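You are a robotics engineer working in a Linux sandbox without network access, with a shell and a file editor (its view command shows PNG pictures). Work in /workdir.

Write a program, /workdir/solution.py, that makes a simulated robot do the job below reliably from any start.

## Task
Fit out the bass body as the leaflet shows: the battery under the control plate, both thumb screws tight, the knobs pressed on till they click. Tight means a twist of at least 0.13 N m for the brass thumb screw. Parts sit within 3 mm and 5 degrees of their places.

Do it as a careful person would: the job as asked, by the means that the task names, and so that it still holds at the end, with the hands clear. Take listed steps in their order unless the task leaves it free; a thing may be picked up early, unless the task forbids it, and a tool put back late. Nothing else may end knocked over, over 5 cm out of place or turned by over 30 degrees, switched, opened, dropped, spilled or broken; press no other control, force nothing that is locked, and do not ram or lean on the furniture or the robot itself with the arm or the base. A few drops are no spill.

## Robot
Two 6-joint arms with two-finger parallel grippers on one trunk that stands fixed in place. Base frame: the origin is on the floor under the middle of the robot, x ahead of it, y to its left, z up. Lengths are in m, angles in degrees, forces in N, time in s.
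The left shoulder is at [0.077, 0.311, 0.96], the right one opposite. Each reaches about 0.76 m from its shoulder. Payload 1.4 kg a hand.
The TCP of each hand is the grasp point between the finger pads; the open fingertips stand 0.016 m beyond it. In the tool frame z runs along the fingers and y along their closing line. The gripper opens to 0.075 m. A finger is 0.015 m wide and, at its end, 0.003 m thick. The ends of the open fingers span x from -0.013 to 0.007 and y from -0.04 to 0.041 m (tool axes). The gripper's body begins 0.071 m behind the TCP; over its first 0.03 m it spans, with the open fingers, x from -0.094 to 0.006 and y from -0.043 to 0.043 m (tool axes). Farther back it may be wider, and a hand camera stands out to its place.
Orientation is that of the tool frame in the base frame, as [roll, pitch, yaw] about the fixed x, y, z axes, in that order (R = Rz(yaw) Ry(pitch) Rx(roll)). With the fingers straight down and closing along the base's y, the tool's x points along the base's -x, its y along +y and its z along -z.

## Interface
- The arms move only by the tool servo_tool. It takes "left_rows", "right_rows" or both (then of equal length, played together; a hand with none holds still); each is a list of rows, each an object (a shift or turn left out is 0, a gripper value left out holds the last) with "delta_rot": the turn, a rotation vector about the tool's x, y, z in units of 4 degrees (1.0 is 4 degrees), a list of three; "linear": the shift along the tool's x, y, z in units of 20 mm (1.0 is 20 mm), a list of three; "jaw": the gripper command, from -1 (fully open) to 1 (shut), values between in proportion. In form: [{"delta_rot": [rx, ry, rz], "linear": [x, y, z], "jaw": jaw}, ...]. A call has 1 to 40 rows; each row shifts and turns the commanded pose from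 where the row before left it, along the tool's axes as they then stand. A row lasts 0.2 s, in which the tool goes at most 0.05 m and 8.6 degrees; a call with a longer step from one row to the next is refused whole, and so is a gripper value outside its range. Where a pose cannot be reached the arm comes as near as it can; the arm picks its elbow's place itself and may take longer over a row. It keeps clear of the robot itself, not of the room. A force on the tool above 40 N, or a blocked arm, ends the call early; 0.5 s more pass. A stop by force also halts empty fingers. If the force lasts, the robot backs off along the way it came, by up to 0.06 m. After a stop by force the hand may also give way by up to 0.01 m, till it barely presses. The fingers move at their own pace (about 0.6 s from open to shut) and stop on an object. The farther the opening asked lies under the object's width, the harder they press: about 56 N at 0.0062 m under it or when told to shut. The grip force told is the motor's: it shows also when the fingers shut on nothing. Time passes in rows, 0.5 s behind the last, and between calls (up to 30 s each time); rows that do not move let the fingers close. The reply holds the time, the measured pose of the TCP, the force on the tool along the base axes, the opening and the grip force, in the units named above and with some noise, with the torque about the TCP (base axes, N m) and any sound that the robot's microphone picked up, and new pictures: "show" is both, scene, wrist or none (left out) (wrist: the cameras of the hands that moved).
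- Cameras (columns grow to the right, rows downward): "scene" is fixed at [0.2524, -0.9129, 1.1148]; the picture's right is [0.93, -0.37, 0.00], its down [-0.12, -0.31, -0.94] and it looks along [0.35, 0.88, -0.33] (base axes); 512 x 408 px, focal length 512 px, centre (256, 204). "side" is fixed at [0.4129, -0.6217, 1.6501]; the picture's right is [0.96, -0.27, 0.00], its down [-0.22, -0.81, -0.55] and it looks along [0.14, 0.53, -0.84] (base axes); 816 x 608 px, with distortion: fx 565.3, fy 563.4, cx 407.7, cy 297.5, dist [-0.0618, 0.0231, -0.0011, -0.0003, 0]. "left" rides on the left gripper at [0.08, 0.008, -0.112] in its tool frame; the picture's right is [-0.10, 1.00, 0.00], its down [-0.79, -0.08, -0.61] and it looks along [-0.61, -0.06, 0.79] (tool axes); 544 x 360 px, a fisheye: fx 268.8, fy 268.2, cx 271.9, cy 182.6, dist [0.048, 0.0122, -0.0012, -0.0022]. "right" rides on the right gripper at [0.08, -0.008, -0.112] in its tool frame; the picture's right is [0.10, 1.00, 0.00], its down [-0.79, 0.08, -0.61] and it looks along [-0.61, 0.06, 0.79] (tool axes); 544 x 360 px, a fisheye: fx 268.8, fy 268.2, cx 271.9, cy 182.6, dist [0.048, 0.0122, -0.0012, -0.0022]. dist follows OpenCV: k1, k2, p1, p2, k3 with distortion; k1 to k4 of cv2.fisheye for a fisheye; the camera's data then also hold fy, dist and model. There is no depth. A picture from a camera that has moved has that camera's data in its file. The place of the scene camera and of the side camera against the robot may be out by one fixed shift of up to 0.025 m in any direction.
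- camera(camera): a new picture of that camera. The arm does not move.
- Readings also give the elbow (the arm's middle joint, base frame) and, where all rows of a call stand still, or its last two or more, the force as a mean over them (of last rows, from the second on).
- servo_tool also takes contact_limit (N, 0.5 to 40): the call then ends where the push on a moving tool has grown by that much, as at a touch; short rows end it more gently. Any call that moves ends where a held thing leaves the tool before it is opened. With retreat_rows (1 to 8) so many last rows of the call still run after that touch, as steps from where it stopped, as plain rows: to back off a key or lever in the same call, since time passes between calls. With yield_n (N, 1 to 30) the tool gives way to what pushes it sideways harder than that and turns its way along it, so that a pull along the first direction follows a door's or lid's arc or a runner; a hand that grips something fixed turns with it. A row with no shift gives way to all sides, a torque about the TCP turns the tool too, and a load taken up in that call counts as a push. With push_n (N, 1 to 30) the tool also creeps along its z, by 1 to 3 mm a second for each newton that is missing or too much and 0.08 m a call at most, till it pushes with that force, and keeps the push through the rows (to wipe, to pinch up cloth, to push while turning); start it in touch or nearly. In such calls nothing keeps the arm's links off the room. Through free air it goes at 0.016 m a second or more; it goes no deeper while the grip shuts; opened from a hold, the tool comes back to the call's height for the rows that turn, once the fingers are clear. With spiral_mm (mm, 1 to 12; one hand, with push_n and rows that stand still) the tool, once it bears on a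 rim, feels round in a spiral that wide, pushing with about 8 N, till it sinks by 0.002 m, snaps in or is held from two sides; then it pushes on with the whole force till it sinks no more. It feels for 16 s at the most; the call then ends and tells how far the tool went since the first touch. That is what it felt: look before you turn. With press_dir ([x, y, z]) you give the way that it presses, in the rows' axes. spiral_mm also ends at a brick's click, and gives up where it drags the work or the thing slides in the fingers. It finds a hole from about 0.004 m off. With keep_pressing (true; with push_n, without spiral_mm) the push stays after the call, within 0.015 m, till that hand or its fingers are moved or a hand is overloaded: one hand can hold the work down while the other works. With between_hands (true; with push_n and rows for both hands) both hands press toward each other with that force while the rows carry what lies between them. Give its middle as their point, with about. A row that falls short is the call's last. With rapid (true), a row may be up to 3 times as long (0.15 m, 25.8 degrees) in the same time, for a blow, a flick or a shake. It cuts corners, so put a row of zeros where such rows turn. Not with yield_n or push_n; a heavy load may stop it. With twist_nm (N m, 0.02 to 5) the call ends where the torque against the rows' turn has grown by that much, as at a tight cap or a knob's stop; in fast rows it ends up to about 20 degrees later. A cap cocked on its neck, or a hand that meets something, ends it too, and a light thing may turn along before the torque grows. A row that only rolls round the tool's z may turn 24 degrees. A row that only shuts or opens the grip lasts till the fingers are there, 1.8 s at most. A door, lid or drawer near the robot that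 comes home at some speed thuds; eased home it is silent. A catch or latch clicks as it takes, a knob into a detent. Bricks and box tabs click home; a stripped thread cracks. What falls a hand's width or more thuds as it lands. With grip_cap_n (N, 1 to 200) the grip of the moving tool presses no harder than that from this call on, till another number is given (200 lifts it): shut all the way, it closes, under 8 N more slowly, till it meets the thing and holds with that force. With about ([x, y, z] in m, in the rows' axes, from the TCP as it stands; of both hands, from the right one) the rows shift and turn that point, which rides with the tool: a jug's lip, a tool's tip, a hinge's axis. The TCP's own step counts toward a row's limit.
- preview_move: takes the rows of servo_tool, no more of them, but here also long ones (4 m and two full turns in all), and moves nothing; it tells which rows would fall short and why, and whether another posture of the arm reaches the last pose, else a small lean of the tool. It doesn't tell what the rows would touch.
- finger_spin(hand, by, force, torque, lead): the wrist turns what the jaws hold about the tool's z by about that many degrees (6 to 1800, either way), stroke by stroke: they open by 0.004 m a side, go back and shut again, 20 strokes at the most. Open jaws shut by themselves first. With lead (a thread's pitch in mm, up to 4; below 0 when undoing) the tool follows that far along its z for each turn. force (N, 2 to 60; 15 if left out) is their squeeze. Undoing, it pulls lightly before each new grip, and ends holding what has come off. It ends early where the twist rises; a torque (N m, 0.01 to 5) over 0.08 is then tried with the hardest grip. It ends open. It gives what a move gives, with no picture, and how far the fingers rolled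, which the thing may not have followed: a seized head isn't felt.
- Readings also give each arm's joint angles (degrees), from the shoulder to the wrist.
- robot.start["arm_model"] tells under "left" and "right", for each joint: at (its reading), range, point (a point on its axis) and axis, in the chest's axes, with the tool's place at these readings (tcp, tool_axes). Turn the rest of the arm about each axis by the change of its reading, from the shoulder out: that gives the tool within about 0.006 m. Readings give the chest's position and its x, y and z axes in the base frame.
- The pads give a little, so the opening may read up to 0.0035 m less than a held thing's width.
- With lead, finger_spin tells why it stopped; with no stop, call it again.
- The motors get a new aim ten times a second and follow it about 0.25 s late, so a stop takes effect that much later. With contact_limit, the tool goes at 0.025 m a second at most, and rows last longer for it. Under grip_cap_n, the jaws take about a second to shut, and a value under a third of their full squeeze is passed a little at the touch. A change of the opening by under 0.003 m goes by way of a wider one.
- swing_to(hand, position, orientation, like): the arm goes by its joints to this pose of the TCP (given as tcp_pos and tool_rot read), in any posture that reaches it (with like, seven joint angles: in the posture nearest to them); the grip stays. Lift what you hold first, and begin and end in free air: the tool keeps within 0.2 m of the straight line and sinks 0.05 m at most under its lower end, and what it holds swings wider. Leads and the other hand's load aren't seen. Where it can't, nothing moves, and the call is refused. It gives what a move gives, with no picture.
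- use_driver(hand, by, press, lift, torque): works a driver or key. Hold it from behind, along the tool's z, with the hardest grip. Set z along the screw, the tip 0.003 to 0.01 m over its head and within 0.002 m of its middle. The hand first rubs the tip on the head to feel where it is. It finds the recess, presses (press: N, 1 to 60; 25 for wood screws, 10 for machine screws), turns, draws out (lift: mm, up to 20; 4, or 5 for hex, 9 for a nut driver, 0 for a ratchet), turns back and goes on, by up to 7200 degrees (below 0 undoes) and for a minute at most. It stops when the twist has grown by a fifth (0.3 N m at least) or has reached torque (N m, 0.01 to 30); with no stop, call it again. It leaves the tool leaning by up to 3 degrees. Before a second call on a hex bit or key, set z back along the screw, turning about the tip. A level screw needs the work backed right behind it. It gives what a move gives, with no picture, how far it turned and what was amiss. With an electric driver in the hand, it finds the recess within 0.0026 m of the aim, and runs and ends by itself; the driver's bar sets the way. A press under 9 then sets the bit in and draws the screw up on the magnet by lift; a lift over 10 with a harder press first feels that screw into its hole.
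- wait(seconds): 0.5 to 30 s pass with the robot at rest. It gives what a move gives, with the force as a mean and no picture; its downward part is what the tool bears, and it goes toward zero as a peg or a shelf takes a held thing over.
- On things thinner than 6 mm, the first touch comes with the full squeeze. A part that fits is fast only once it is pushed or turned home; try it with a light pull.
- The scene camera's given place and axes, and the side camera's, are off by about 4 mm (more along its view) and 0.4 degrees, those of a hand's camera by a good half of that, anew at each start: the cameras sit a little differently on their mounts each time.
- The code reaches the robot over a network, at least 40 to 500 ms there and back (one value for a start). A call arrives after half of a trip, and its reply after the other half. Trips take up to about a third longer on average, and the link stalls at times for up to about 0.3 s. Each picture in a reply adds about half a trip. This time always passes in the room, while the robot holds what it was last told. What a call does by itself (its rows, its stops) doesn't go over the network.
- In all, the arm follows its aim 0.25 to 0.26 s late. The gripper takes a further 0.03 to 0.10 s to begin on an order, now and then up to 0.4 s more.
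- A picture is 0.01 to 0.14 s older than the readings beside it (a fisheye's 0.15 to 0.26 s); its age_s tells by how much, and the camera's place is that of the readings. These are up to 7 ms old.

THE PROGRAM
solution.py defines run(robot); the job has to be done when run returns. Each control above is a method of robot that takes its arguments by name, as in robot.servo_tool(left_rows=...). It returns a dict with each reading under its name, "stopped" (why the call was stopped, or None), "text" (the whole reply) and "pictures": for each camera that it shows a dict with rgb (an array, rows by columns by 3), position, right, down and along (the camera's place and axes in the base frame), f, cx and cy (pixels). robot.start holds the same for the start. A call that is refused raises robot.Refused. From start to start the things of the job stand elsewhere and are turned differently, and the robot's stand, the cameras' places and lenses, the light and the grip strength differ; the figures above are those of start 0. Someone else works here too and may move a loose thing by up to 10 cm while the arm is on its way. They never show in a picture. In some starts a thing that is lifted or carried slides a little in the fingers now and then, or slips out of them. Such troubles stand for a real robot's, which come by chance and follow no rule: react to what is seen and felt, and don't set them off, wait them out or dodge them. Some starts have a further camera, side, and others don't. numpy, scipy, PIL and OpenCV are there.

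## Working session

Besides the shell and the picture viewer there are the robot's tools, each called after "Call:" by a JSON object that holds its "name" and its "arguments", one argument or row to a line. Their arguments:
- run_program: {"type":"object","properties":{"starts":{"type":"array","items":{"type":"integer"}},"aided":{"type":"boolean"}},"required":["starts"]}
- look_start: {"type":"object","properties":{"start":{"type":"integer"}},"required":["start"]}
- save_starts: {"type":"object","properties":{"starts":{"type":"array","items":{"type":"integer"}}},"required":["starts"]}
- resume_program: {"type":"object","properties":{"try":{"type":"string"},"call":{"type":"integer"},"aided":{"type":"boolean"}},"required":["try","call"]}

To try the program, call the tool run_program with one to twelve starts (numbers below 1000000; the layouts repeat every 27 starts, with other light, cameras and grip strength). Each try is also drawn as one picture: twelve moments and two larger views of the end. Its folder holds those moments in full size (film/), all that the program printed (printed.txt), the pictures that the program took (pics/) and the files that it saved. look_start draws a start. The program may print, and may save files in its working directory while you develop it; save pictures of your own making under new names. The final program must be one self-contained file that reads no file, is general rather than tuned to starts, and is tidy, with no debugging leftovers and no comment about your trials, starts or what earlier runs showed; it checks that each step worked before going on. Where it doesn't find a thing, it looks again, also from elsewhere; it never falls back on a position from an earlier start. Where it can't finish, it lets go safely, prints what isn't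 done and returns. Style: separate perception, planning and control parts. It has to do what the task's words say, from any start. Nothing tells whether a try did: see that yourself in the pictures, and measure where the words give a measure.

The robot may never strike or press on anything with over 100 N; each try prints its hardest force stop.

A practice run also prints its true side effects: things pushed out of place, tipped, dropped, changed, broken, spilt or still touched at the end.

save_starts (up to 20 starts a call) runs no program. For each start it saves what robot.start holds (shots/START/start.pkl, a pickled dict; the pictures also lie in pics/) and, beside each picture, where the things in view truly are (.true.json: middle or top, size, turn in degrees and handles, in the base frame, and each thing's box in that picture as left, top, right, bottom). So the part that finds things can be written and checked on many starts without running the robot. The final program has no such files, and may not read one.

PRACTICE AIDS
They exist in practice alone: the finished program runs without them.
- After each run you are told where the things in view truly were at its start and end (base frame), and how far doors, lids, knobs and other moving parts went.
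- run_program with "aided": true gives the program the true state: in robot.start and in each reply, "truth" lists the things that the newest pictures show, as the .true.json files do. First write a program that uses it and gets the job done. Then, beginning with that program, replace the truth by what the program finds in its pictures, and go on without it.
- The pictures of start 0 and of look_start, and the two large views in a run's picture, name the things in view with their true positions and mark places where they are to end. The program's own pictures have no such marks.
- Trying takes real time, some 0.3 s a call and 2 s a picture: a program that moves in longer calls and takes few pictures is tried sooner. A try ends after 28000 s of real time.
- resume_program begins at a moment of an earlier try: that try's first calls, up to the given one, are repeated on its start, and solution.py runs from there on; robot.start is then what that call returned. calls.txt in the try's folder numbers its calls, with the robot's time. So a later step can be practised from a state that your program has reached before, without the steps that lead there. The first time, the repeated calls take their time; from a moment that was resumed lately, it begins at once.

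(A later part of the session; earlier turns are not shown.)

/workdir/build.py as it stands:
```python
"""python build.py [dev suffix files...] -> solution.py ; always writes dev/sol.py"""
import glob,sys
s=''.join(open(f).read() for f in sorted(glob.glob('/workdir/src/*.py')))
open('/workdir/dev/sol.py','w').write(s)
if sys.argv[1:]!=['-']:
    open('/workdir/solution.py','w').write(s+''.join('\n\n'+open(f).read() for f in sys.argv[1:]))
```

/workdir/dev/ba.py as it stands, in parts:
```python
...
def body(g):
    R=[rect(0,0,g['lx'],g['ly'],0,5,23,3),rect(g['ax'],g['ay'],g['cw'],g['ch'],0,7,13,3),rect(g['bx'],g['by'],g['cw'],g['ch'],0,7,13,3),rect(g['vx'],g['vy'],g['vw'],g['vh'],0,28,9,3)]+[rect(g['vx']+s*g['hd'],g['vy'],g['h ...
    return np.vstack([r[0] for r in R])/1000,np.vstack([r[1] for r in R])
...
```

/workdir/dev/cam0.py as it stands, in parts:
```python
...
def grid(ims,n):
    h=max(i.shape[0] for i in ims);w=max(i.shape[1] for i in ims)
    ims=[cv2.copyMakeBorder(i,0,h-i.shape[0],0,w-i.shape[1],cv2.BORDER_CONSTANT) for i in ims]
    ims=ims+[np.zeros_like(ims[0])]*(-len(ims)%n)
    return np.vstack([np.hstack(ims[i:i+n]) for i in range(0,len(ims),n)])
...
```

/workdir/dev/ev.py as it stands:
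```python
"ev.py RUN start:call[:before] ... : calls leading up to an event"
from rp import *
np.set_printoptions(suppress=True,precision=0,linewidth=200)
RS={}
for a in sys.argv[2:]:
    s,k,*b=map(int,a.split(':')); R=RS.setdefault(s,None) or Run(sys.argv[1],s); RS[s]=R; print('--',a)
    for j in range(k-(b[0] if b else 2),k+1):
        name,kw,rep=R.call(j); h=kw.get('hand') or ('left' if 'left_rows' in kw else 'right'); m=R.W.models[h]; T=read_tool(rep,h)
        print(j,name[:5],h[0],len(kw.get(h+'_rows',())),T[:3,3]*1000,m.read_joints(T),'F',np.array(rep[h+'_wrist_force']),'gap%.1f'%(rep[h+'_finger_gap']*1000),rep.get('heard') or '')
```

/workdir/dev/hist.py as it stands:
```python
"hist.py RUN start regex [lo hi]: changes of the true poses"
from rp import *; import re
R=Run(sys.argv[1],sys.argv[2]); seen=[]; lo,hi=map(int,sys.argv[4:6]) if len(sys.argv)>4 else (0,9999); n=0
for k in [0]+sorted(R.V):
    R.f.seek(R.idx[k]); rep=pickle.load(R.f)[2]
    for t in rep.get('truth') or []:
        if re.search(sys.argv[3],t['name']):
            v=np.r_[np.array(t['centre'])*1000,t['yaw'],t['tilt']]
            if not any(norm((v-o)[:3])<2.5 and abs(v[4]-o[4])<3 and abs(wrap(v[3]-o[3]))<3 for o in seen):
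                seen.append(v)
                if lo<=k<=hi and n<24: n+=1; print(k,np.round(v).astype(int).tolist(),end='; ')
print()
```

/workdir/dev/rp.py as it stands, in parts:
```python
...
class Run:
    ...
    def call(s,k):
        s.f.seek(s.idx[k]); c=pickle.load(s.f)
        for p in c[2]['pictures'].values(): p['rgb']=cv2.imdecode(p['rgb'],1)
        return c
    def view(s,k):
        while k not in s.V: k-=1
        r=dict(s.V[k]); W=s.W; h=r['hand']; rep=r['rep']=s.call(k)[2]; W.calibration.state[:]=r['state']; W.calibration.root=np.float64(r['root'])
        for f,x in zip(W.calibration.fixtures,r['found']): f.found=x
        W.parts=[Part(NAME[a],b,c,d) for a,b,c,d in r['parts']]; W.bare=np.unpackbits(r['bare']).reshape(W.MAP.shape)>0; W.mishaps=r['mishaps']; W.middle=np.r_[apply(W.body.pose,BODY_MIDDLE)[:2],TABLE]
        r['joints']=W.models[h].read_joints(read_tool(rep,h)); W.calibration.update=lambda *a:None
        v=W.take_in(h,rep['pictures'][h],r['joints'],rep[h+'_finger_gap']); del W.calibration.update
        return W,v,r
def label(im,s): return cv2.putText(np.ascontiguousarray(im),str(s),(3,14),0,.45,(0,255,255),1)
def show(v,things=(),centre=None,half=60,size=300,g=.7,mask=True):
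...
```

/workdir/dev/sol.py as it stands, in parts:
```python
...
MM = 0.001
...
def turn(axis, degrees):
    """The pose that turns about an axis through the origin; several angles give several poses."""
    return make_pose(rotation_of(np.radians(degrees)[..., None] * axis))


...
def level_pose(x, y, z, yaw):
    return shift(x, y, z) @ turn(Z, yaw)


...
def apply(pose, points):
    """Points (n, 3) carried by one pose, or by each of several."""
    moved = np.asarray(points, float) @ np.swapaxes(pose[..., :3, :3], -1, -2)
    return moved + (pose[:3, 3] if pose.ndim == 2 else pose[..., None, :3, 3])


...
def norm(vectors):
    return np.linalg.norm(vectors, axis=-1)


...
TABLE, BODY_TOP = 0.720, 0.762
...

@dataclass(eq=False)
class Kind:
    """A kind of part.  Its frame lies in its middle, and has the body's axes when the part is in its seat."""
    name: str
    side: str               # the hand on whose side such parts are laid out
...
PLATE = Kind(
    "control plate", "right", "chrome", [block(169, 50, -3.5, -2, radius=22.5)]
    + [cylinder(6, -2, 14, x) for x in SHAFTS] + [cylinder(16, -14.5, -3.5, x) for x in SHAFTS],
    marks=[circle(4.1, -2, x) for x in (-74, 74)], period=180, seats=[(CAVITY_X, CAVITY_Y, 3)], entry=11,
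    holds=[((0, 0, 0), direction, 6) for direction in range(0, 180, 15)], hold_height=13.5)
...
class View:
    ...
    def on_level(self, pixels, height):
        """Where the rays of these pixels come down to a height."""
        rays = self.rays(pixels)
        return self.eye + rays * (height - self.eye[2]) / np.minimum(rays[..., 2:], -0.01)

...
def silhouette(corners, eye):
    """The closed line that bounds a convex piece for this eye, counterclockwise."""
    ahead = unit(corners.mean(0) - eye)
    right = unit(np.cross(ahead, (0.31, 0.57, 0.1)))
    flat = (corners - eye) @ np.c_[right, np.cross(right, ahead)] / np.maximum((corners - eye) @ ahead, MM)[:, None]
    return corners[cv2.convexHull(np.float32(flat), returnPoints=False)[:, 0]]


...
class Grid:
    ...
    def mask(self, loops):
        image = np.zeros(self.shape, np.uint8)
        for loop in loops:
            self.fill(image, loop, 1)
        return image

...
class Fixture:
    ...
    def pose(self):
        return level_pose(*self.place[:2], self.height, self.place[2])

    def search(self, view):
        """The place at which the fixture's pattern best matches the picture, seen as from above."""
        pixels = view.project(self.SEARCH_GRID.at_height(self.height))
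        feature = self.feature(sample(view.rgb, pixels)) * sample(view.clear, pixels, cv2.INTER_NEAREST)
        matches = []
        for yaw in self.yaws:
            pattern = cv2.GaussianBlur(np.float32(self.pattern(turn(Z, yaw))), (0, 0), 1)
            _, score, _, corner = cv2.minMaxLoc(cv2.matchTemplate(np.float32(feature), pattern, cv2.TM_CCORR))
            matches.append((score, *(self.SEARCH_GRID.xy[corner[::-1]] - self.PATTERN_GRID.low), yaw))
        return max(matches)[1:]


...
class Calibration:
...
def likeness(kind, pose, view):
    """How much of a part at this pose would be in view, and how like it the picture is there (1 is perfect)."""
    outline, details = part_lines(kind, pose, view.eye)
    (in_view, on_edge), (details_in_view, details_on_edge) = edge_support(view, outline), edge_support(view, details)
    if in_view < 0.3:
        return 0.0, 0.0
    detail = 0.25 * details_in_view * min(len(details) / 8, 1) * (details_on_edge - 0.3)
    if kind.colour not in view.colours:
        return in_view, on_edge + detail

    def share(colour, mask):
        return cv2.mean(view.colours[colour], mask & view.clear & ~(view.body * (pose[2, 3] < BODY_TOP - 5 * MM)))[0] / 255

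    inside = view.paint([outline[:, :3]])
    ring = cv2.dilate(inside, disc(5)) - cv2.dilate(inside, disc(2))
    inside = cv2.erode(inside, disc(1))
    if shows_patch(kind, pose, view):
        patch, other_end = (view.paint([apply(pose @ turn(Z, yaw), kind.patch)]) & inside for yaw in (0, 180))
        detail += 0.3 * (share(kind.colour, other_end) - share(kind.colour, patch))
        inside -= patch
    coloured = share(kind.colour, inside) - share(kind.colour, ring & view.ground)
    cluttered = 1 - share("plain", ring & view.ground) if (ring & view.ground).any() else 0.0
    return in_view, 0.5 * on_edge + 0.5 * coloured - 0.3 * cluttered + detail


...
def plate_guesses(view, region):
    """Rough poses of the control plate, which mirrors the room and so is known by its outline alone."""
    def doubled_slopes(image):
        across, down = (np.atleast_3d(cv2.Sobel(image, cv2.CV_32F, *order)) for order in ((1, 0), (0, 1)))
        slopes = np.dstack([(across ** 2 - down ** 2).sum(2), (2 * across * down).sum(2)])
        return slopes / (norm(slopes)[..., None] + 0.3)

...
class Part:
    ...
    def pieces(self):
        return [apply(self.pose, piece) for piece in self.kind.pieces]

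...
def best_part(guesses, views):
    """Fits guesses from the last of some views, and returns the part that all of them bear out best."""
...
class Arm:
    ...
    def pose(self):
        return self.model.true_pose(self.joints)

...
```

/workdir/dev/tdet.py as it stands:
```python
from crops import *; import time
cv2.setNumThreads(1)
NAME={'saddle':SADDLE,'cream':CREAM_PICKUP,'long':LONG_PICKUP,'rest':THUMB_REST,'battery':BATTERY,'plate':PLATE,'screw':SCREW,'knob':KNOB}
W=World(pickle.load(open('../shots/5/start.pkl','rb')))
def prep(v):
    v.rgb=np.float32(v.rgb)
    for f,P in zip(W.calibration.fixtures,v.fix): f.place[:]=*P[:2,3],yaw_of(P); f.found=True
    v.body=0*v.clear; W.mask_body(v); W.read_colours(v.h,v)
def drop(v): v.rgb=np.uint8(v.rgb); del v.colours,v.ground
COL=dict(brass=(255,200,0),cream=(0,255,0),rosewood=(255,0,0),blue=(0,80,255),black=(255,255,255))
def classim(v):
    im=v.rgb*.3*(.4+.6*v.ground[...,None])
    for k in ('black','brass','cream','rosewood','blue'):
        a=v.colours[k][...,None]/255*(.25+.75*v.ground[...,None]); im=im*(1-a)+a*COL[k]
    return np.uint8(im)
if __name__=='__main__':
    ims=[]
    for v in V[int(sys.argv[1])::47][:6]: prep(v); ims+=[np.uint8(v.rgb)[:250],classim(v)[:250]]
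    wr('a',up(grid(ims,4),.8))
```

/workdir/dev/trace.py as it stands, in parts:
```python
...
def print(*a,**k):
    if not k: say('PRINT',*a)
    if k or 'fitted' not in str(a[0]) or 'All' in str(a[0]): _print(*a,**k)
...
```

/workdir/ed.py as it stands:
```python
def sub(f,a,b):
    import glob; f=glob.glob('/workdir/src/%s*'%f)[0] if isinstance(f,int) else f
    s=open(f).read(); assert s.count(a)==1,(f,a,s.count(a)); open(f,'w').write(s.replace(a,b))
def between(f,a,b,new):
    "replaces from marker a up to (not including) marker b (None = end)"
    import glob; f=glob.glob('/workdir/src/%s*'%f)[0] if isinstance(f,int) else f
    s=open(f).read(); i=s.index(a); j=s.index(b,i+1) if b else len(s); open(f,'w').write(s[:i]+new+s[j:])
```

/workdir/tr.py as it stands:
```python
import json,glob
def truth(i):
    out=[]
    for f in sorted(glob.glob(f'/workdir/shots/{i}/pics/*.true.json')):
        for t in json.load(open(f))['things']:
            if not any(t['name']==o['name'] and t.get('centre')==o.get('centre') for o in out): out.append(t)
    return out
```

```bash
cd /workdir && N=2600 W=250 ./tt 017 18 '^(94[2-9]|9[56][0-9]|97[0-5]) ' ; cd dev; python rp.py 017 held 18:944,951,963,975;  python ev.py 017 24:580:3 24:604:2; cd ..; N=1200 W=150 ./tt 017 24 '^(5[5-9][0-9]|60[0-5]) +(stroke|desc)'
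```

```text
942 lift True 17.9 gap 18.7>18.7
942 gripped 18.7 55.6
944 look r 0/0 1/41 0/0 | 0/0 3/42 0/0 | 0/0 11/61 0/0 | 
944 plate [-1.2 2.6 0.3] [1.0, 0.75]
944 hold [0. -0.1 0.9 0.1 0. -0. ] TRUE [-0. -2.4 0.4] yaw+40 tilt1 z0.796
948 descend [-0.9 -0. -1.1] trim [-0.8 1.3 -3. ]
949 push [1.4 1.4 11.2] [-1.9, -0.3, 4.0] gap18.7
949 PECK [0. 0.] 4.2 False
951 look r 0/0 8/40 0/0 | 0/0 8/40 0/0 | 0/0 10/45 0/0 | 
951 seatfit plate STRAYED 0.41/1.00 [-0.1 0.8 0. -0. -0. -0.1] 0.93/1.00 [-10.7 18.7 0. -0. 0. 1.1] TRUE [12. -18.1 -0. ] yaw-1 tilt0 z0.765
951 plate [-10.7 18.7 1.1] [1.0, 0.93]
951 hold [0. -0.3 0.8 -0.1 -0. -0. ] TRUE [-0.6 -1.6 -0.3] yaw+40 tilt1 z0.788
960 descend [-0.9 0.4 -1.6] trim [-1.5 1.9 -3.5]
961 push [0.6 1.9 11.1] [-2.8, -0.6, 3.9] gap18.7
961 PECK [-0. 0.] 4.1 False
963 look r 3/13 2/44 0/0 | 3/13 2/44 0/0 | 3/13 16/52 0/0 | 
963 seatfit plate STRAYED 0.44/1.00 [-0.9 4.2 0. -0. 0. -0.2] 0.87/1.00 [-8.1 16.1 0. -0. 0. 2.2] TRUE [9.4 -15.5 -0. ] yaw-2 tilt0 z0.765
963 plate [-8.1 16.1 2.2] [1.0, 0.87]
963 hold [0. -0.1 0.9 0.1 0. -0. ] TRUE [-0.3 -2. -0.6] yaw+40 tilt1 z0.788
972 descend [-0. 0. -0.8] trim [-1. 0.4 -3.1]
973 push [1.5 0.8 11.4] [-2.4, -0.1, 3.6] gap18.7
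973 PECK [0.1 -0.9] 4.4 False
975 look r 1/6 3/44 0/0 | 1/6 1/44 0/0 | 1/6 44/168 0/0 | 
975 seatfit plate STRAYED 0.35/1.00 [-0.2 3.3 0. -0. 0. -0.2] 0.84/1.00 [-5.5 16.4 0. -0. 0. 1.9] TRUE [6.8 -15.9 -0. ] yaw-2 tilt0 z0.765
975 plate [-5.5 16.4 1.9] [1.0, 0.84]
975 hold [0.1 -0.2 0.9 0. 0. -0. ] TRUE [-1.3 -0.8 -0.5] yaw+40 tilt1 z0.789
-- 24:580:3
577 servo r 3 [449. -27. 787.] [35. 68. 29. 82.  0. -2.] F [-9. -8.  0.] gap18.1 
578 servo r 3 [450. -27. 787.] [34. 67. 31. 81.  1. 16.] F [5. 2. 3.] gap18.1 
579 servo r 3 [448. -27. 786.] [32. 65. 36. 79.  0. 35.] F [-7. -4.  2.] gap18.1 
580 servo r 2 [447. -27. 786.] [32. 65. 36. 79.  0. 35.] F [ 1.  2. -0.] gap33.4 
-- 24:604:2
602 servo r 4 [450. -21. 786.] [ 40.  64.  38.  77.   1. -48.] F [-10.  -8.   2.] gap18.2 
603 servo r 4 [450. -26. 785.] [ 37.  68.  30.  82.   1. -22.] F [-9. -7.  3.] gap18.3 
604 servo r 2 [450. -25. 786.] [ 37.  68.  30.  82.   1. -22.] F [ 1.  0. -0.] gap34.7 
555 descend [-0.7 -0.5 -0.3] trim [0.2 2.6 -2.6]
565 stroke 31 z1.9 gap18.6 11 7 13 2 5 5 5 8 9
572 descend [0.3 -0.2 0.2] trim [0.8 2.8 -2.2]
579 stroke 31 z2.3 gap18.1 7 11 16 27 34 52
594 stroke 31 z-8.6 gap33.6 6 8 9 5 6 6 8 -5 6
599 descend [1.4 2. 1. ] trim [0.3 1.3 -2.6]
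603 stroke 31 z0.5 gap18.3 30 37 34
```

View /workdir/v/a.png

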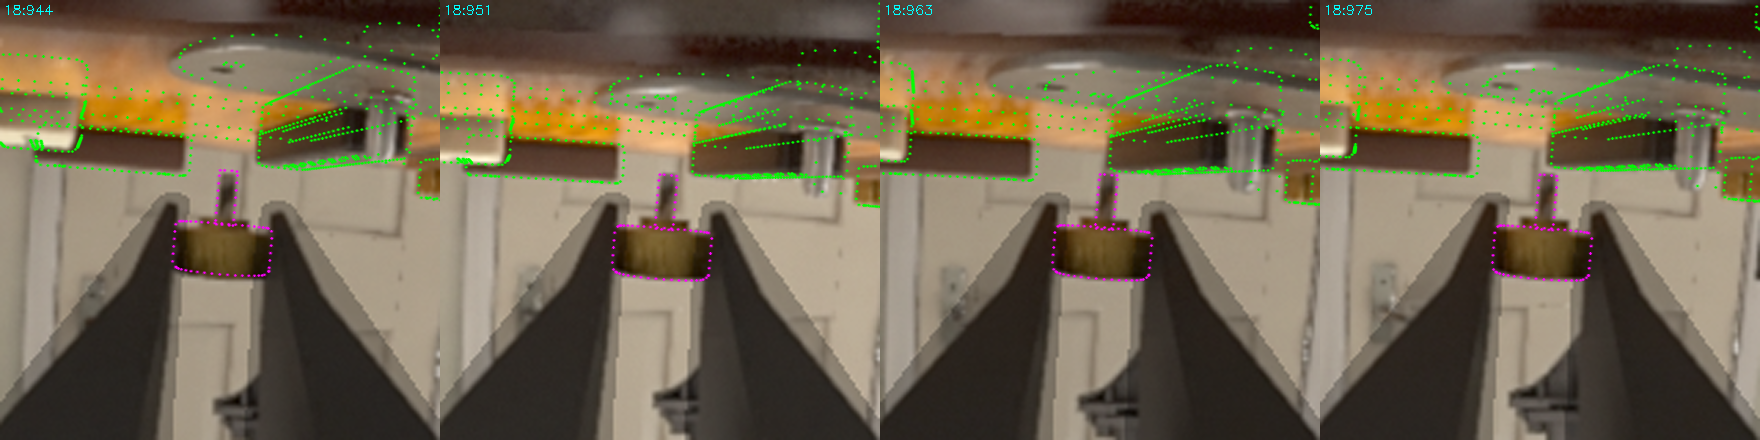

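```bash
cd /workdir && N=900 W=150 ./tt 017 18 '^(85[4-9]|8[678][0-9]|909|91[0-9]) +(confirm|desc|lift|grip)'; echo; N=1100 W=150 ./tt 017 16 '^(77[7-9]|7[89][0-9]|8[012][0-9]|83[0-5]) +(confirm|desc|lift|grip)'; echo; N=1500 W=150 ./tt 017 19 '^(529|5[3-9][0-9]) +(found|confirm|desc|lift|grip)'; cd dev; python hist.py 017 19 plate 0 640; python ev.py 017 19:548:6 16:794:1 18:886:1;cd ..; N=2500 W=170 ./tt 017 23 'PRINT cr|PICK cr|PECK|holdfit|!' | awk '$1<420'
```

```text
856 confirm True [1.0, 1.02] [-0.2 -0.3 0.1 0.1 0. -0.2] TRUE [0.1 -0.2 0. ] yaw-42 tilt180 z0.730
860 descend [0. -0.4 0.4] trim [-1.3 -2.1 -1.9]
863 lift False 18.6 gap 0.0>0.0
872 confirm True [1.0, 1.06] [0.3 -0.6 -0. 0.1 0. 0. ] TRUE [-1.5 0.5 -0. ] yaw-38 tilt180 z0.730
886 descend [1.2 0. 8.3] trim [-2.3 2.1 -8.7]
911 confirm True [1.0, 0.96] [-0.1 1.1 0.1 0. -0.1 0. ] TRUE [-0.4 0.3 0.1] yaw-40 tilt180 z0.730
915 descend [1.2 -1.4 0.8] trim [-0.7 -0.3 -1. ]
918 lift True 20.1 gap 9.0>9.0
918 gripped 9.0 17.7

780 confirm True [1.0, 1.12] [0.2 0.6 -0. 0. 0.1 -0.2] TRUE [0.2 -0.8 0.4] yaw-169 tilt180 z0.730
794 descend [1.7 0.1 9.2] trim [-0.8 -0.3 -5.8]
801 confirm True [1.0, 0.91] [0.3 -0.8 -0.1 -0. 0. -0. ] TRUE [0.2 0.1 0.6] yaw-170 tilt180 z0.730
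805 descend [1.3 0. 0.2] trim [-0.4 -0. -1.9]
808 lift False 19.0 gap 0.0>0.0
817 confirm True [1.0, 1.08] [-0. -0.1 -0. -0. -0. -0.1] TRUE [0.9 -0.7 0.7] yaw-171 tilt180 z0.730
831 descend [0.8 0.3 4.5] trim [-0.7 0.3 -2.7]
834 lift True 20.1 gap 2.1>2.1
834 gripped 2.1 57.6

529 found plate(728,-454,737 y92 t2 s0.55) TRUE [-173.8 56.8 4.5] yaw-2 tilt0 z0.742
531 confirm True [1.0, 0.65] [-1.3 0.6 -0.4 -0.6 0.3 -0. ] TRUE [-172.5 56.2 4.9] yaw-1 tilt0 z0.742
545 descend [-0.1 -0.2 1.8] trim [-1. 0.7 -3.9]
553 found plate(729,-451,738 y91 t3 s0.61) TRUE [-174.4 52.9 3.9] yaw-1 tilt0 z0.742
555 confirm True [0.0, 0.0] [0. 0. 0. 0. 0. 0.] TRUE [-174.4 52.9 3.9] yaw-1 tilt0 z0.742
569 descend [2.3 0.6 4.4] trim [-0.6 0.5 -4.6]
577 found plate(731,-456,736 y90 t3 s0.59) TRUE [-176.7 57.5 5.3] yaw+0 tilt0 z0.742
579 confirm True [1.0, 0.6] [-1.7 2. -0.2 -0.4 -0. -1.3] TRUE [-175. 55.5 5.5] yaw+0 tilt0 z0.742
593 descend [-0.3 -1.5 6.7] trim [-1.2 3.7 -8.4]
0 [563, -397, 742, -90, 0]; 595 [563, -399, 742, -84, 0]; 627 [359, -191, 795, 179, 0]; 
-- 19:548:6
542 servo r 3 [ 730. -457.  778.] [-14.  74.  36.  13.  -1.   2.] F [ 2. -1. -0.] gap30.4 
543 servo r 2 [ 728. -456.  767.] [-13.  75.  36.  12.  -1.   2.] F [-1.  0.  1.] gap30.4 
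544 servo r 2 [ 727. -457.  760.] [-14.  76.  36.  12.  -1.   2.] F [-0.  1.  1.] gap30.4 
545 servo r 1 [ 728. -456.  759.] [-14.  76.  36.  12.  -1.   2.] F [-14.   4.   4.] gap30.4 
546 servo r 2 [ 728. -456.  759.] [-14.  76.  36.  12.  -1.   2.] F [-2. -0.  1.] gap0.1 
547 servo r 2 [ 728. -456.  759.] [-14.  76.  36.  12.  -1.   2.] F [-1. -0.  2.] gap0.1 
548 servo r 2 [ 728. -457.  759.] [-14.  76.  36.  12.  -1.   2.] F [-2.  1.  2.] gap30.0 
-- 16:794:1
793 servo r 2 [ 374. -177.  754.] [  1.  54.  83.  63. -30.  58.] F [-2.  0.  4.] gap28.3 
794 servo r 2 [ 373. -176.  754.] [  1.  54.  82.  64. -30.  58.] F [-4.  1.  9.] gap28.2 
-- 18:886:1
885 servo r 2 [ 481. -530.  758.] [-12.  66.  54.  63.  37. -82.] F [-2.  1.  3.] gap28.2 
886 servo r 2 [ 482. -529.  758.] [-12.  66.  54.  63.  37. -82.] F [1. 1. 5.] gap28.2 
61 PECK [0. 0.] 0.7 True
88 PECK [0. 0.] -1.0 True
116 PECK [0. 0.] 1.1 True
149 PECK [0. 0.] 2.6 False
156 PECK [-0. 0.] 2.4 False
163 PECK [0.1 -0.9] -0.4 True
173 PICK cream l seat 1 w28 r0.64 t42 j6:-7 m14 > r0.57 t42 j6:56 m21 [0. 16. 10.8] [528.5 -42. 762. ]
189 PECK [0. 0.] 5.2 False
201 PECK [-0. 0.] 4.7 False
213 PECK [0.1 -0.9] 5.0 False
220 PECK [0.8 1. ] 8.5 False
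227 PECK [-1.5 -0.3] 8.7 False
234 PECK [1.5 -1. ] 4.9 False
246 PECK [-0.5 1.9] 8.8 False
253 PECK [-1. -2.] 4.4 False
265 PECK [2.2 0.8] 8.6 False
266 PRINT cream pickup: it doesn't go into its seat
280 PICK cream l seat 1 w55 r0.38 t42 j6:64 m48 > r0.58 t42 j6:-32 m38 [0. 0. 10.8] [528.6 -41.9 762. ]
301 PECK [0. 0.] 0.8 True
306 PRINT cream pickup: fitted
311 PICK cream l seat None w28 r0.66 t54 j6:-13 m22 > r0.31 t54 j6:91 m26 [0. 0. 10.8] [296. 96. 732.]
341 PICK cream r seat 0 w55 r0.46 t24 j6:-107 m10 > r0.54 t24 j6:23 m26 [0. 0. 10.8] [560.2 -84.7 762. ]
352 ! servo_tool {'stopped': 'stopped in row 24 (right hand): the held thing left the tool; the commanded pose is now the measured one', 'stopped in row 24 (right hand)':
352 PRINT cream pickup: stopped in row 24 (right hand): the held thing left the tool; the commanded pose is now the measured one
381 PICK cream r seat 0 w28 r0.44 t53 j6:25 m48 > r0.54 t54 j6:-73 m29 [0. 16. 10.8] [559.8 -84.6 762. ]
402 PECK [0. 0.] -0.2 True
407 PRINT cream pickup: fitted
```

```bash
cd /workdir/dev && cat > n.py <<'E'
from rp import *
np.set_printoptions(suppress=True,precision=0,linewidth=200)
ims=[]
for s,ks in ((19,(9,15,529)),(16,(9,15,17)),(4,(9,15,17))):
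    R=Run('017',s)
    for k in ks:
        W,v,r=R.view(k); W2=[p for p in R.V[min(x for x in R.V if x>r['n'])]['parts'] if p[0]=='plate']
        ims.append(label(show(v,[(PLATE,p[1]) for p in W2],size=640)[:360],f'{s}:{r["n"]} {[round(p[2],2) for p in W2]}'))
wr('a',grid(ims,3))
E
python n.py; cat tdet2.py | head -40
```

```text
from tdet import *; import collections
R=[];t0=time.time();nv=0
for vi,v in enumerate(V):
    if vi%int(sys.argv[1]) or not v.truth or v.pose[2,2]>-.45: continue
    prep(v); H=W.heights(); nv+=1
    lev=lambda px:.725 if W.MAP.look_up(H,v.on_level(px,.733))>.721 else .72
    kinds=KINDS[:3] if v.h=='left' else KINDS[3:]
    px=np.stack(np.meshgrid(np.arange(544),np.arange(360)),-1); G=v.on_level(px,.73); reg=np.uint8((norm(G-v.eye)<.4)&((G[...,1]>v.fix[0][1,3])==(v.h=='left')))
    found=find_parts(kinds,[v],lev,reg); used=set()
    for t in v.truth:
        k=[NAME[k] for k in NAME if k in t['name']]
        if not k or k[0] not in kinds: continue
        k=k[0]; c=np.array(t['centre']); T=level_pose(*c,t['yaw']); vis=edge_support(v,part_lines(k,T,v.eye)[0])[0]
        m=[p for p in found if norm(p.pose[:3,3]-c)<.016]; used|=set(m)
        if vis<.9 or norm(c-v.eye)>.38: continue
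        if not m: R.append(('miss',k.name,appraise(k,fit_part(k,T,[v],leeway(1.5,.5,.5,2)),[v]),vi,k,T)); continue
        p=m[0]; tilt=tilt_of(p.pose); ok=p.kind is k and abs(tilt-t['tilt'])<25 and (not k.period or abs(wrap(yaw_of(p.pose)-t['yaw'],k.period))<12)
        R.append(('ok' if ok else 'wrong',k.name,p.score,vi,p.kind,p.pose))
    R+=[('false',p.kind.name,p.score,vi,p.kind,p.pose) for p in found if p not in used]
    drop(v)
print(nv,(time.time()-t0)/nv)
for k in KINDS: print(k.name,{w:(len(s),*np.percentile(s,[5,50,95]).round(2).tolist()) for w in('ok','wrong','miss','false') for s in [[r[2] for r in R if r[:2]==(w,k.name)]] if s})
ims=[]; bad=sorted([r for r in R if r[0]!='ok'],key=lambda r:r[:2])
for w,n,s,vi,k,T in bad[::1+len(bad)//61]:
    v=V[vi]; c=T[:3,3]; im,Mx=crop(v,v.project(c),1.5*k.radius/norm(c-v.eye)*269,130)
    for u in v.project(np.vstack(part_lines(k,T,v.eye))[:,:3])@Mx[:,:2].T+Mx[:,2]: cv2.circle(im,tuple(np.int32(u*16)),10,(0,255,0),-1,cv2.LINE_AA,4)
    ims.append(cv2.putText(im,'%s %s %.2f %d'%(w[0],n.split()[-1][:3],s,vi),(1,11),0,.4,(0,255,255)))
wr('a',grid(ims,12))
```

View /workdir/v/a.png

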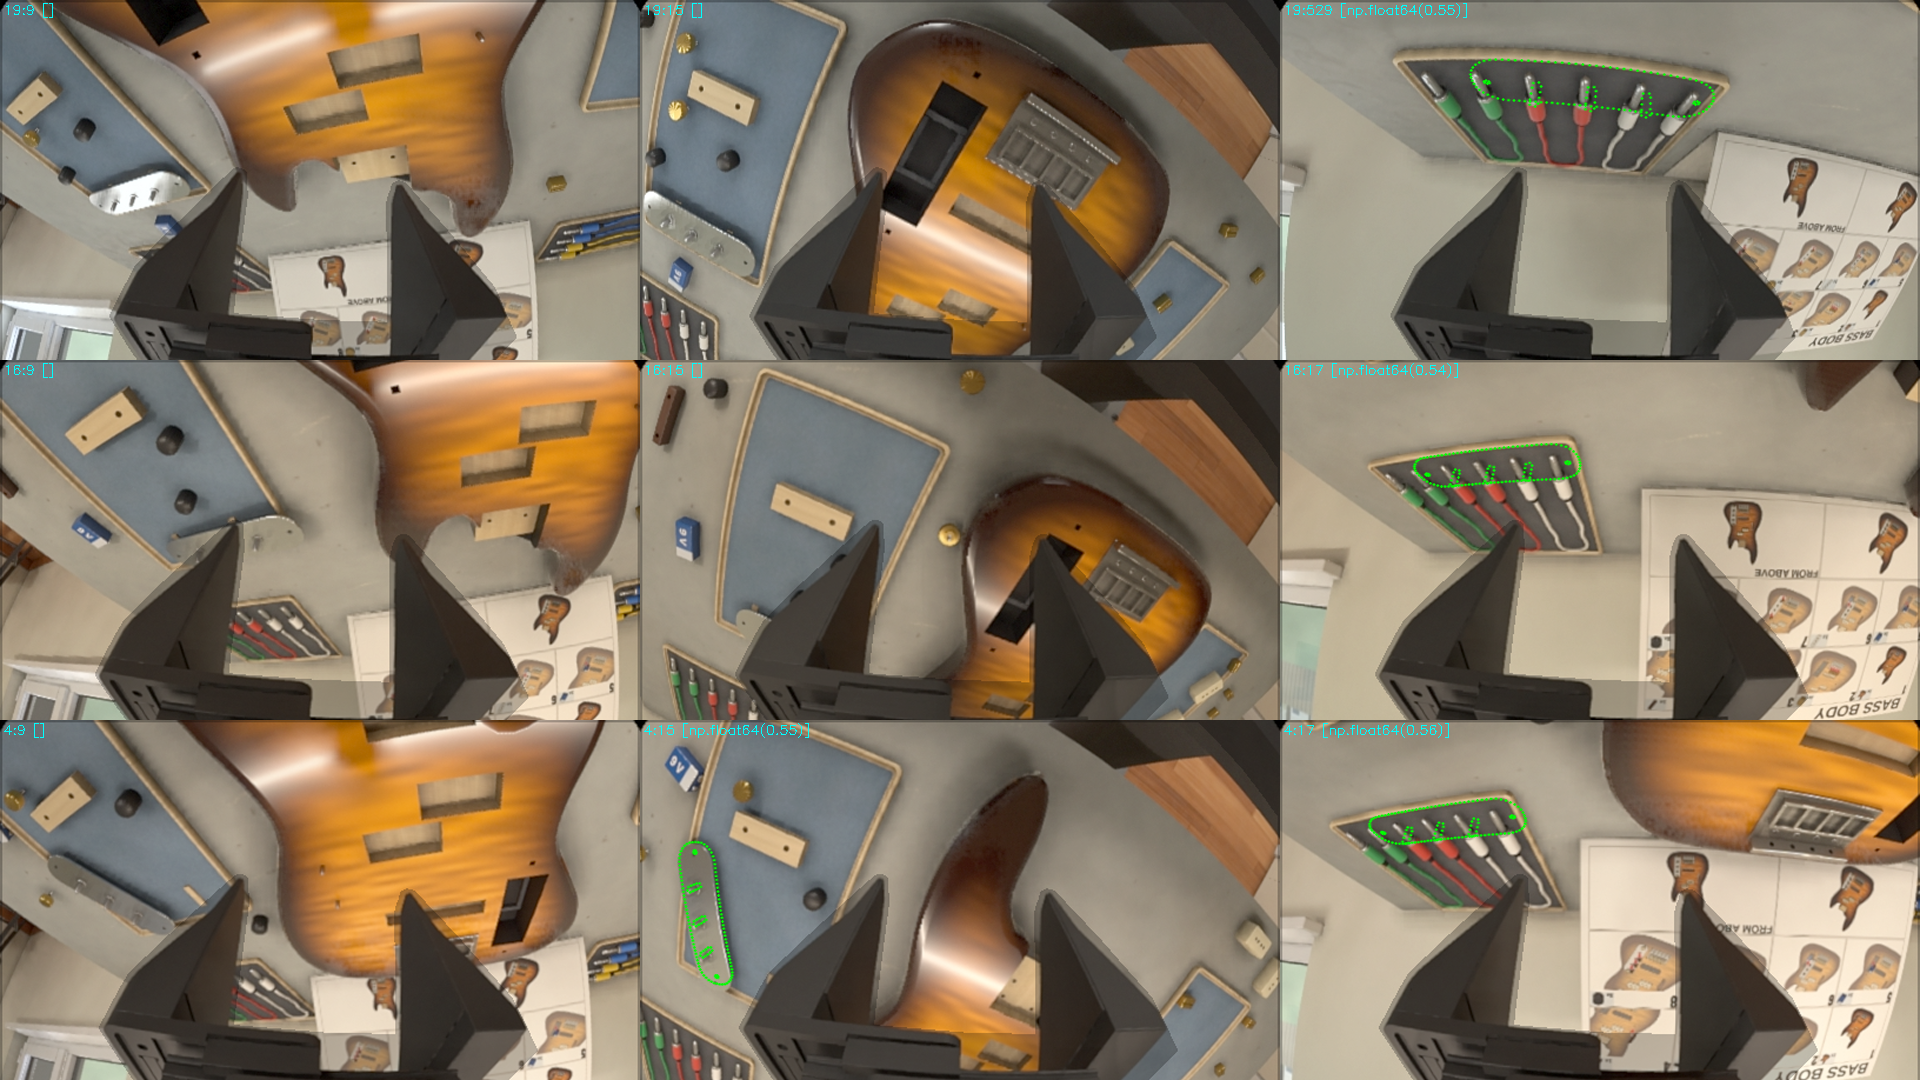

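```bash
cd /workdir/dev && cat > tpl.py <<'E'
"plate detection over recorded surveys"
from rp import *; import glob
np.set_printoptions(suppress=True,precision=0,linewidth=200)
for d in sorted(glob.glob('/workdir/runs/%s_start*'%sys.argv[1])):
    run,s=d.split('/')[-1].split('_start'); R=Run(run,s); out=[]; tp=tb=None
    for k in [0]+[k for k in R.V if k<=21]:
        for t in R.call(k)[2].get('truth') or []:
            if 'plate' in t['name']: tp=t
            if 'body' in t['name']: tb=t
    for k in [k for k in sorted(R.V) if k<=21 and R.V[k]['hand']=='right' and R.V[k]['found'][2]]:
        W,v,r=R.view(k); c=np.array(tp['centre'])+(W.middle-tb['centre'])*(1,1,0)
        G=v.on_level(np.dstack(np.indices(v.clear.shape)[::-1]),TABLE); reg=np.uint8((norm(G-v.eye)<.42)&(G[...,1]<W.body.place[1]+.04))
        p=best_part(plate_guesses(v,reg),[v]); ok=norm(p.pose[:3,3]-c)<.02
        q=best_part([(PLATE,level_pose(*c,tp['yaw']))],[v]); vis=likeness(PLATE,q.pose,v)[0]
        if ok: out.append('%d:OK%d'%(k,p.score*100))
        else:
            if p.score>.6: out.append('%d:FALSE%d%s'%(k,p.score*100,(p.pose[:2,3]-W.middle[:2])*100))
            if vis>.8 and norm(c-v.eye)<.38: out.append('%d:miss%d'%(k,q.score*100))
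    print(s,(c-W.middle)[:2]*100,*out)
E
python tpl.py 017; cd ..; python - <<'E'
from tr import *; import numpy as np
P=[]
for i in range(27):
    T=truth(i); T=T if isinstance(T,list) else list(T.values()); b=[t for t in T if 'body' in t['name']][0]
    P+=[(*(np.array(t['centre'][:2])-b['centre'][:2]),i,t['name']) for t in T if any(k in t['name'] for k in('saddle','pickup','rest','battery','plate','screw','knob'))]
for key in (lambda p:-p[0],lambda p:-abs(p[1]),lambda p:-p[0]*1.57-abs(p[1])): print([(round(p[0]*1000),round(p[1]*1000),p[3][:7]) for p in sorted(P,key=key)[:6]])
E
```

```text
11 [ 15. -26.] 17:OK90 19:OK109
16 [  5. -27.] 17:FALSE72[ 22. -34.] 19:FALSE68[ 22. -36.] 19:miss103
17 [  5. -27.] 13:OK110 15:FALSE61[-30.  -5.] 17:FALSE70[ 23. -36.] 19:OK112
18 [  5. -33.] 17:FALSE75[ 23. -35.] 19:OK103
19 [  6. -28.]
21 [  4. -30.] 17:FALSE63[ 28. -29.] 19:OK104 21:OK81
22 [  6. -28.] 17:OK111 19:OK44
23 [  6. -28.] 17:FALSE82[ 22. -33.] 19:FALSE71[ 22. -38.] 19:miss112
24 [  4. -29.] 13:miss112 17:FALSE69[ 22. -35.] 19:OK109
4 [  1. -34.] 13:OK74 15:OK74 17:FALSE74[ 23. -33.] 21:OK68
5 [  6. -29.] 17:FALSE73[ 23. -34.] 19:FALSE70[ 23. -35.] 19:miss105 21:OK62
8 [  5. -30.] 17:FALSE76[ 22. -34.] 17:miss112 19:miss100
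[(211, 302, 'brass s'), (208, 252, 'short c'), (204, 217, 'brass s'), (202, 226, 'short c'), (199, -230, 'blue bl'), (196, 297, 'short c')]
[(-143, -494, 'rosewoo'), (-230, -477, 'black c'), (-145, -472, 'rosewoo'), (-225, -472, 'black c'), (-151, -470, 'brass t'), (-159, -469, 'black c')]
[(211, 302, 'brass s'), (170, 352, 'short c'), (122, -416, 'black c'), (196, 297, 'short c'), (100, -443, 'black c'), (132, -381, 'black c')]
```

```bash
cd /workdir && cp -r src src_017 && cat ed.py && cat > e.py <<'E'
from ed import *
sub(40,'''    if kind.colour not in view.colours:
        return in_view, on_edge + detail

''','''
''')
sub(40,'''    coloured = share(kind.colour, inside) - share(kind.colour, ring & view.ground)
''','''    coloured = on_edge if kind is PLATE else share(kind.colour, inside) - share(kind.colour, ring & view.ground)
''')
between(40,'''    matches = []
    for yaw in range(0, 180, 3):''','''

@dataclass(eq=False)
class Part''','''    yaws, guesses = range(0, 180, 3), []
    shapes = [np.float32(small.mask([apply(turn(Z, yaw), silhouette(PLATE.pieces[0], 10 * Z))])) for yaw in yaws]
    matches = np.array([cv2.matchTemplate(slopes, doubled_slopes(cv2.GaussianBlur(shape, (0, 0), 0.8)), cv2.TM_CCORR)
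                        for shape in shapes])
    for _ in range(5):
        number, row, column = np.unravel_index(np.argmax(matches), matches.shape)
        guesses.append((PLATE, level_pose(*(grid.xy[row, column] - small.low), level + 2 * MM, yaws[number])))
        matches[:, max(row - 25, 0):row + 25, max(column - 25, 0):column + 25] = -np.inf
    return guesses
''')
E
python e.py && python build.py - && cd dev && time python tpl.py 017 && python tpl.py 015
```

```text
def sub(f,a,b):
    import glob; f=glob.glob('/workdir/src/%s*'%f)[0] if isinstance(f,int) else f
    s=open(f).read(); assert s.count(a)==1,(f,a,s.count(a)); open(f,'w').write(s.replace(a,b))
def between(f,a,b,new):
    "replaces from marker a up to (not including) marker b (None = end)"
    import glob; f=glob.glob('/workdir/src/%s*'%f)[0] if isinstance(f,int) else f
    s=open(f).read(); i=s.index(a); j=s.index(b,i+1) if b else len(s); open(f,'w').write(s[:i]+new+s[j:])
11 [ 15. -26.] 17:OK80 19:OK104
16 [  5. -27.] 17:FALSE67[ 22. -39.] 19:OK101
17 [  5. -27.] 13:OK101 17:FALSE69[ 27. -30.] 19:OK112
18 [  5. -33.] 17:FALSE66[ 23. -35.] 19:OK101
19 [  6. -28.] 21:OK70
21 [  4. -30.] 17:FALSE63[ 28. -29.] 19:OK103 21:OK81
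22 [  6. -28.] 17:OK94 19:miss92
23 [  6. -28.] 17:FALSE73[ 22. -33.] 19:FALSE65[ 22. -34.] 19:miss108
24 [  4. -29.] 13:OK53 17:FALSE66[ 27. -29.] 19:OK108
4 [  1. -34.] 13:OK74 15:OK72 17:FALSE73[ 28. -28.] 21:OK68
5 [  6. -29.] 13:OK59 17:FALSE66[ 23. -34.] 19:FALSE63[ 23. -35.] 19:miss101 21:OK62
8 [  5. -30.] 17:OK96 19:OK46
0 [  6. -29.] 8:OK45 12:OK56 14:OK90
1 [  6. -29.]
13 [  5. -31.] 9:OK99 11:OK62 13:OK63 15:FALSE62[ 21. -37.] 15:miss103
14 [ -2. -25.] 11:OK100 15:FALSE62[ 22. -35.] 17:OK90
15 [  6. -28.] 15:miss93
20 [ 12. -33.] 13:OK110 15:OK101
3 [  6. -28.] 13:OK41 15:OK94 17:OK91
6 [  5. -30.] 9:OK46 11:OK59 13:OK50 15:miss96
7 [  6. -29.] 15:OK94
9 [  6. -29.]
real	1m16.977s
user	1m21.993s
sys	0m2.315s
```

```bash
cd /workdir/dev && cat > n.py <<'E'
from rp import *
ims=[]
for run,s,k in (('017',22,19),('017',23,19),('017',5,19),('015',13,15),('015',15,15),('015',6,15),('017',19,19),('017',19,17),('017',19,11)):
    R=Run(run,s); W,v,r=R.view(k)
    G=v.on_level(np.dstack(np.indices(v.clear.shape)[::-1]),TABLE); reg=np.uint8((norm(G-v.eye)<.42)&(G[...,1]<W.body.place[1]+.04))
    g=plate_guesses(v,reg); v.clear=v.ground&reg
    ims.append(label(show(v,[(*x,(255,0,0) if i else (0,255,0)) for i,x in enumerate(g)],size=544)[:330],f'{s}:{r["n"]}'))
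wr('a',grid(ims,3))
E
python n.py
```

```text
(no output)
```

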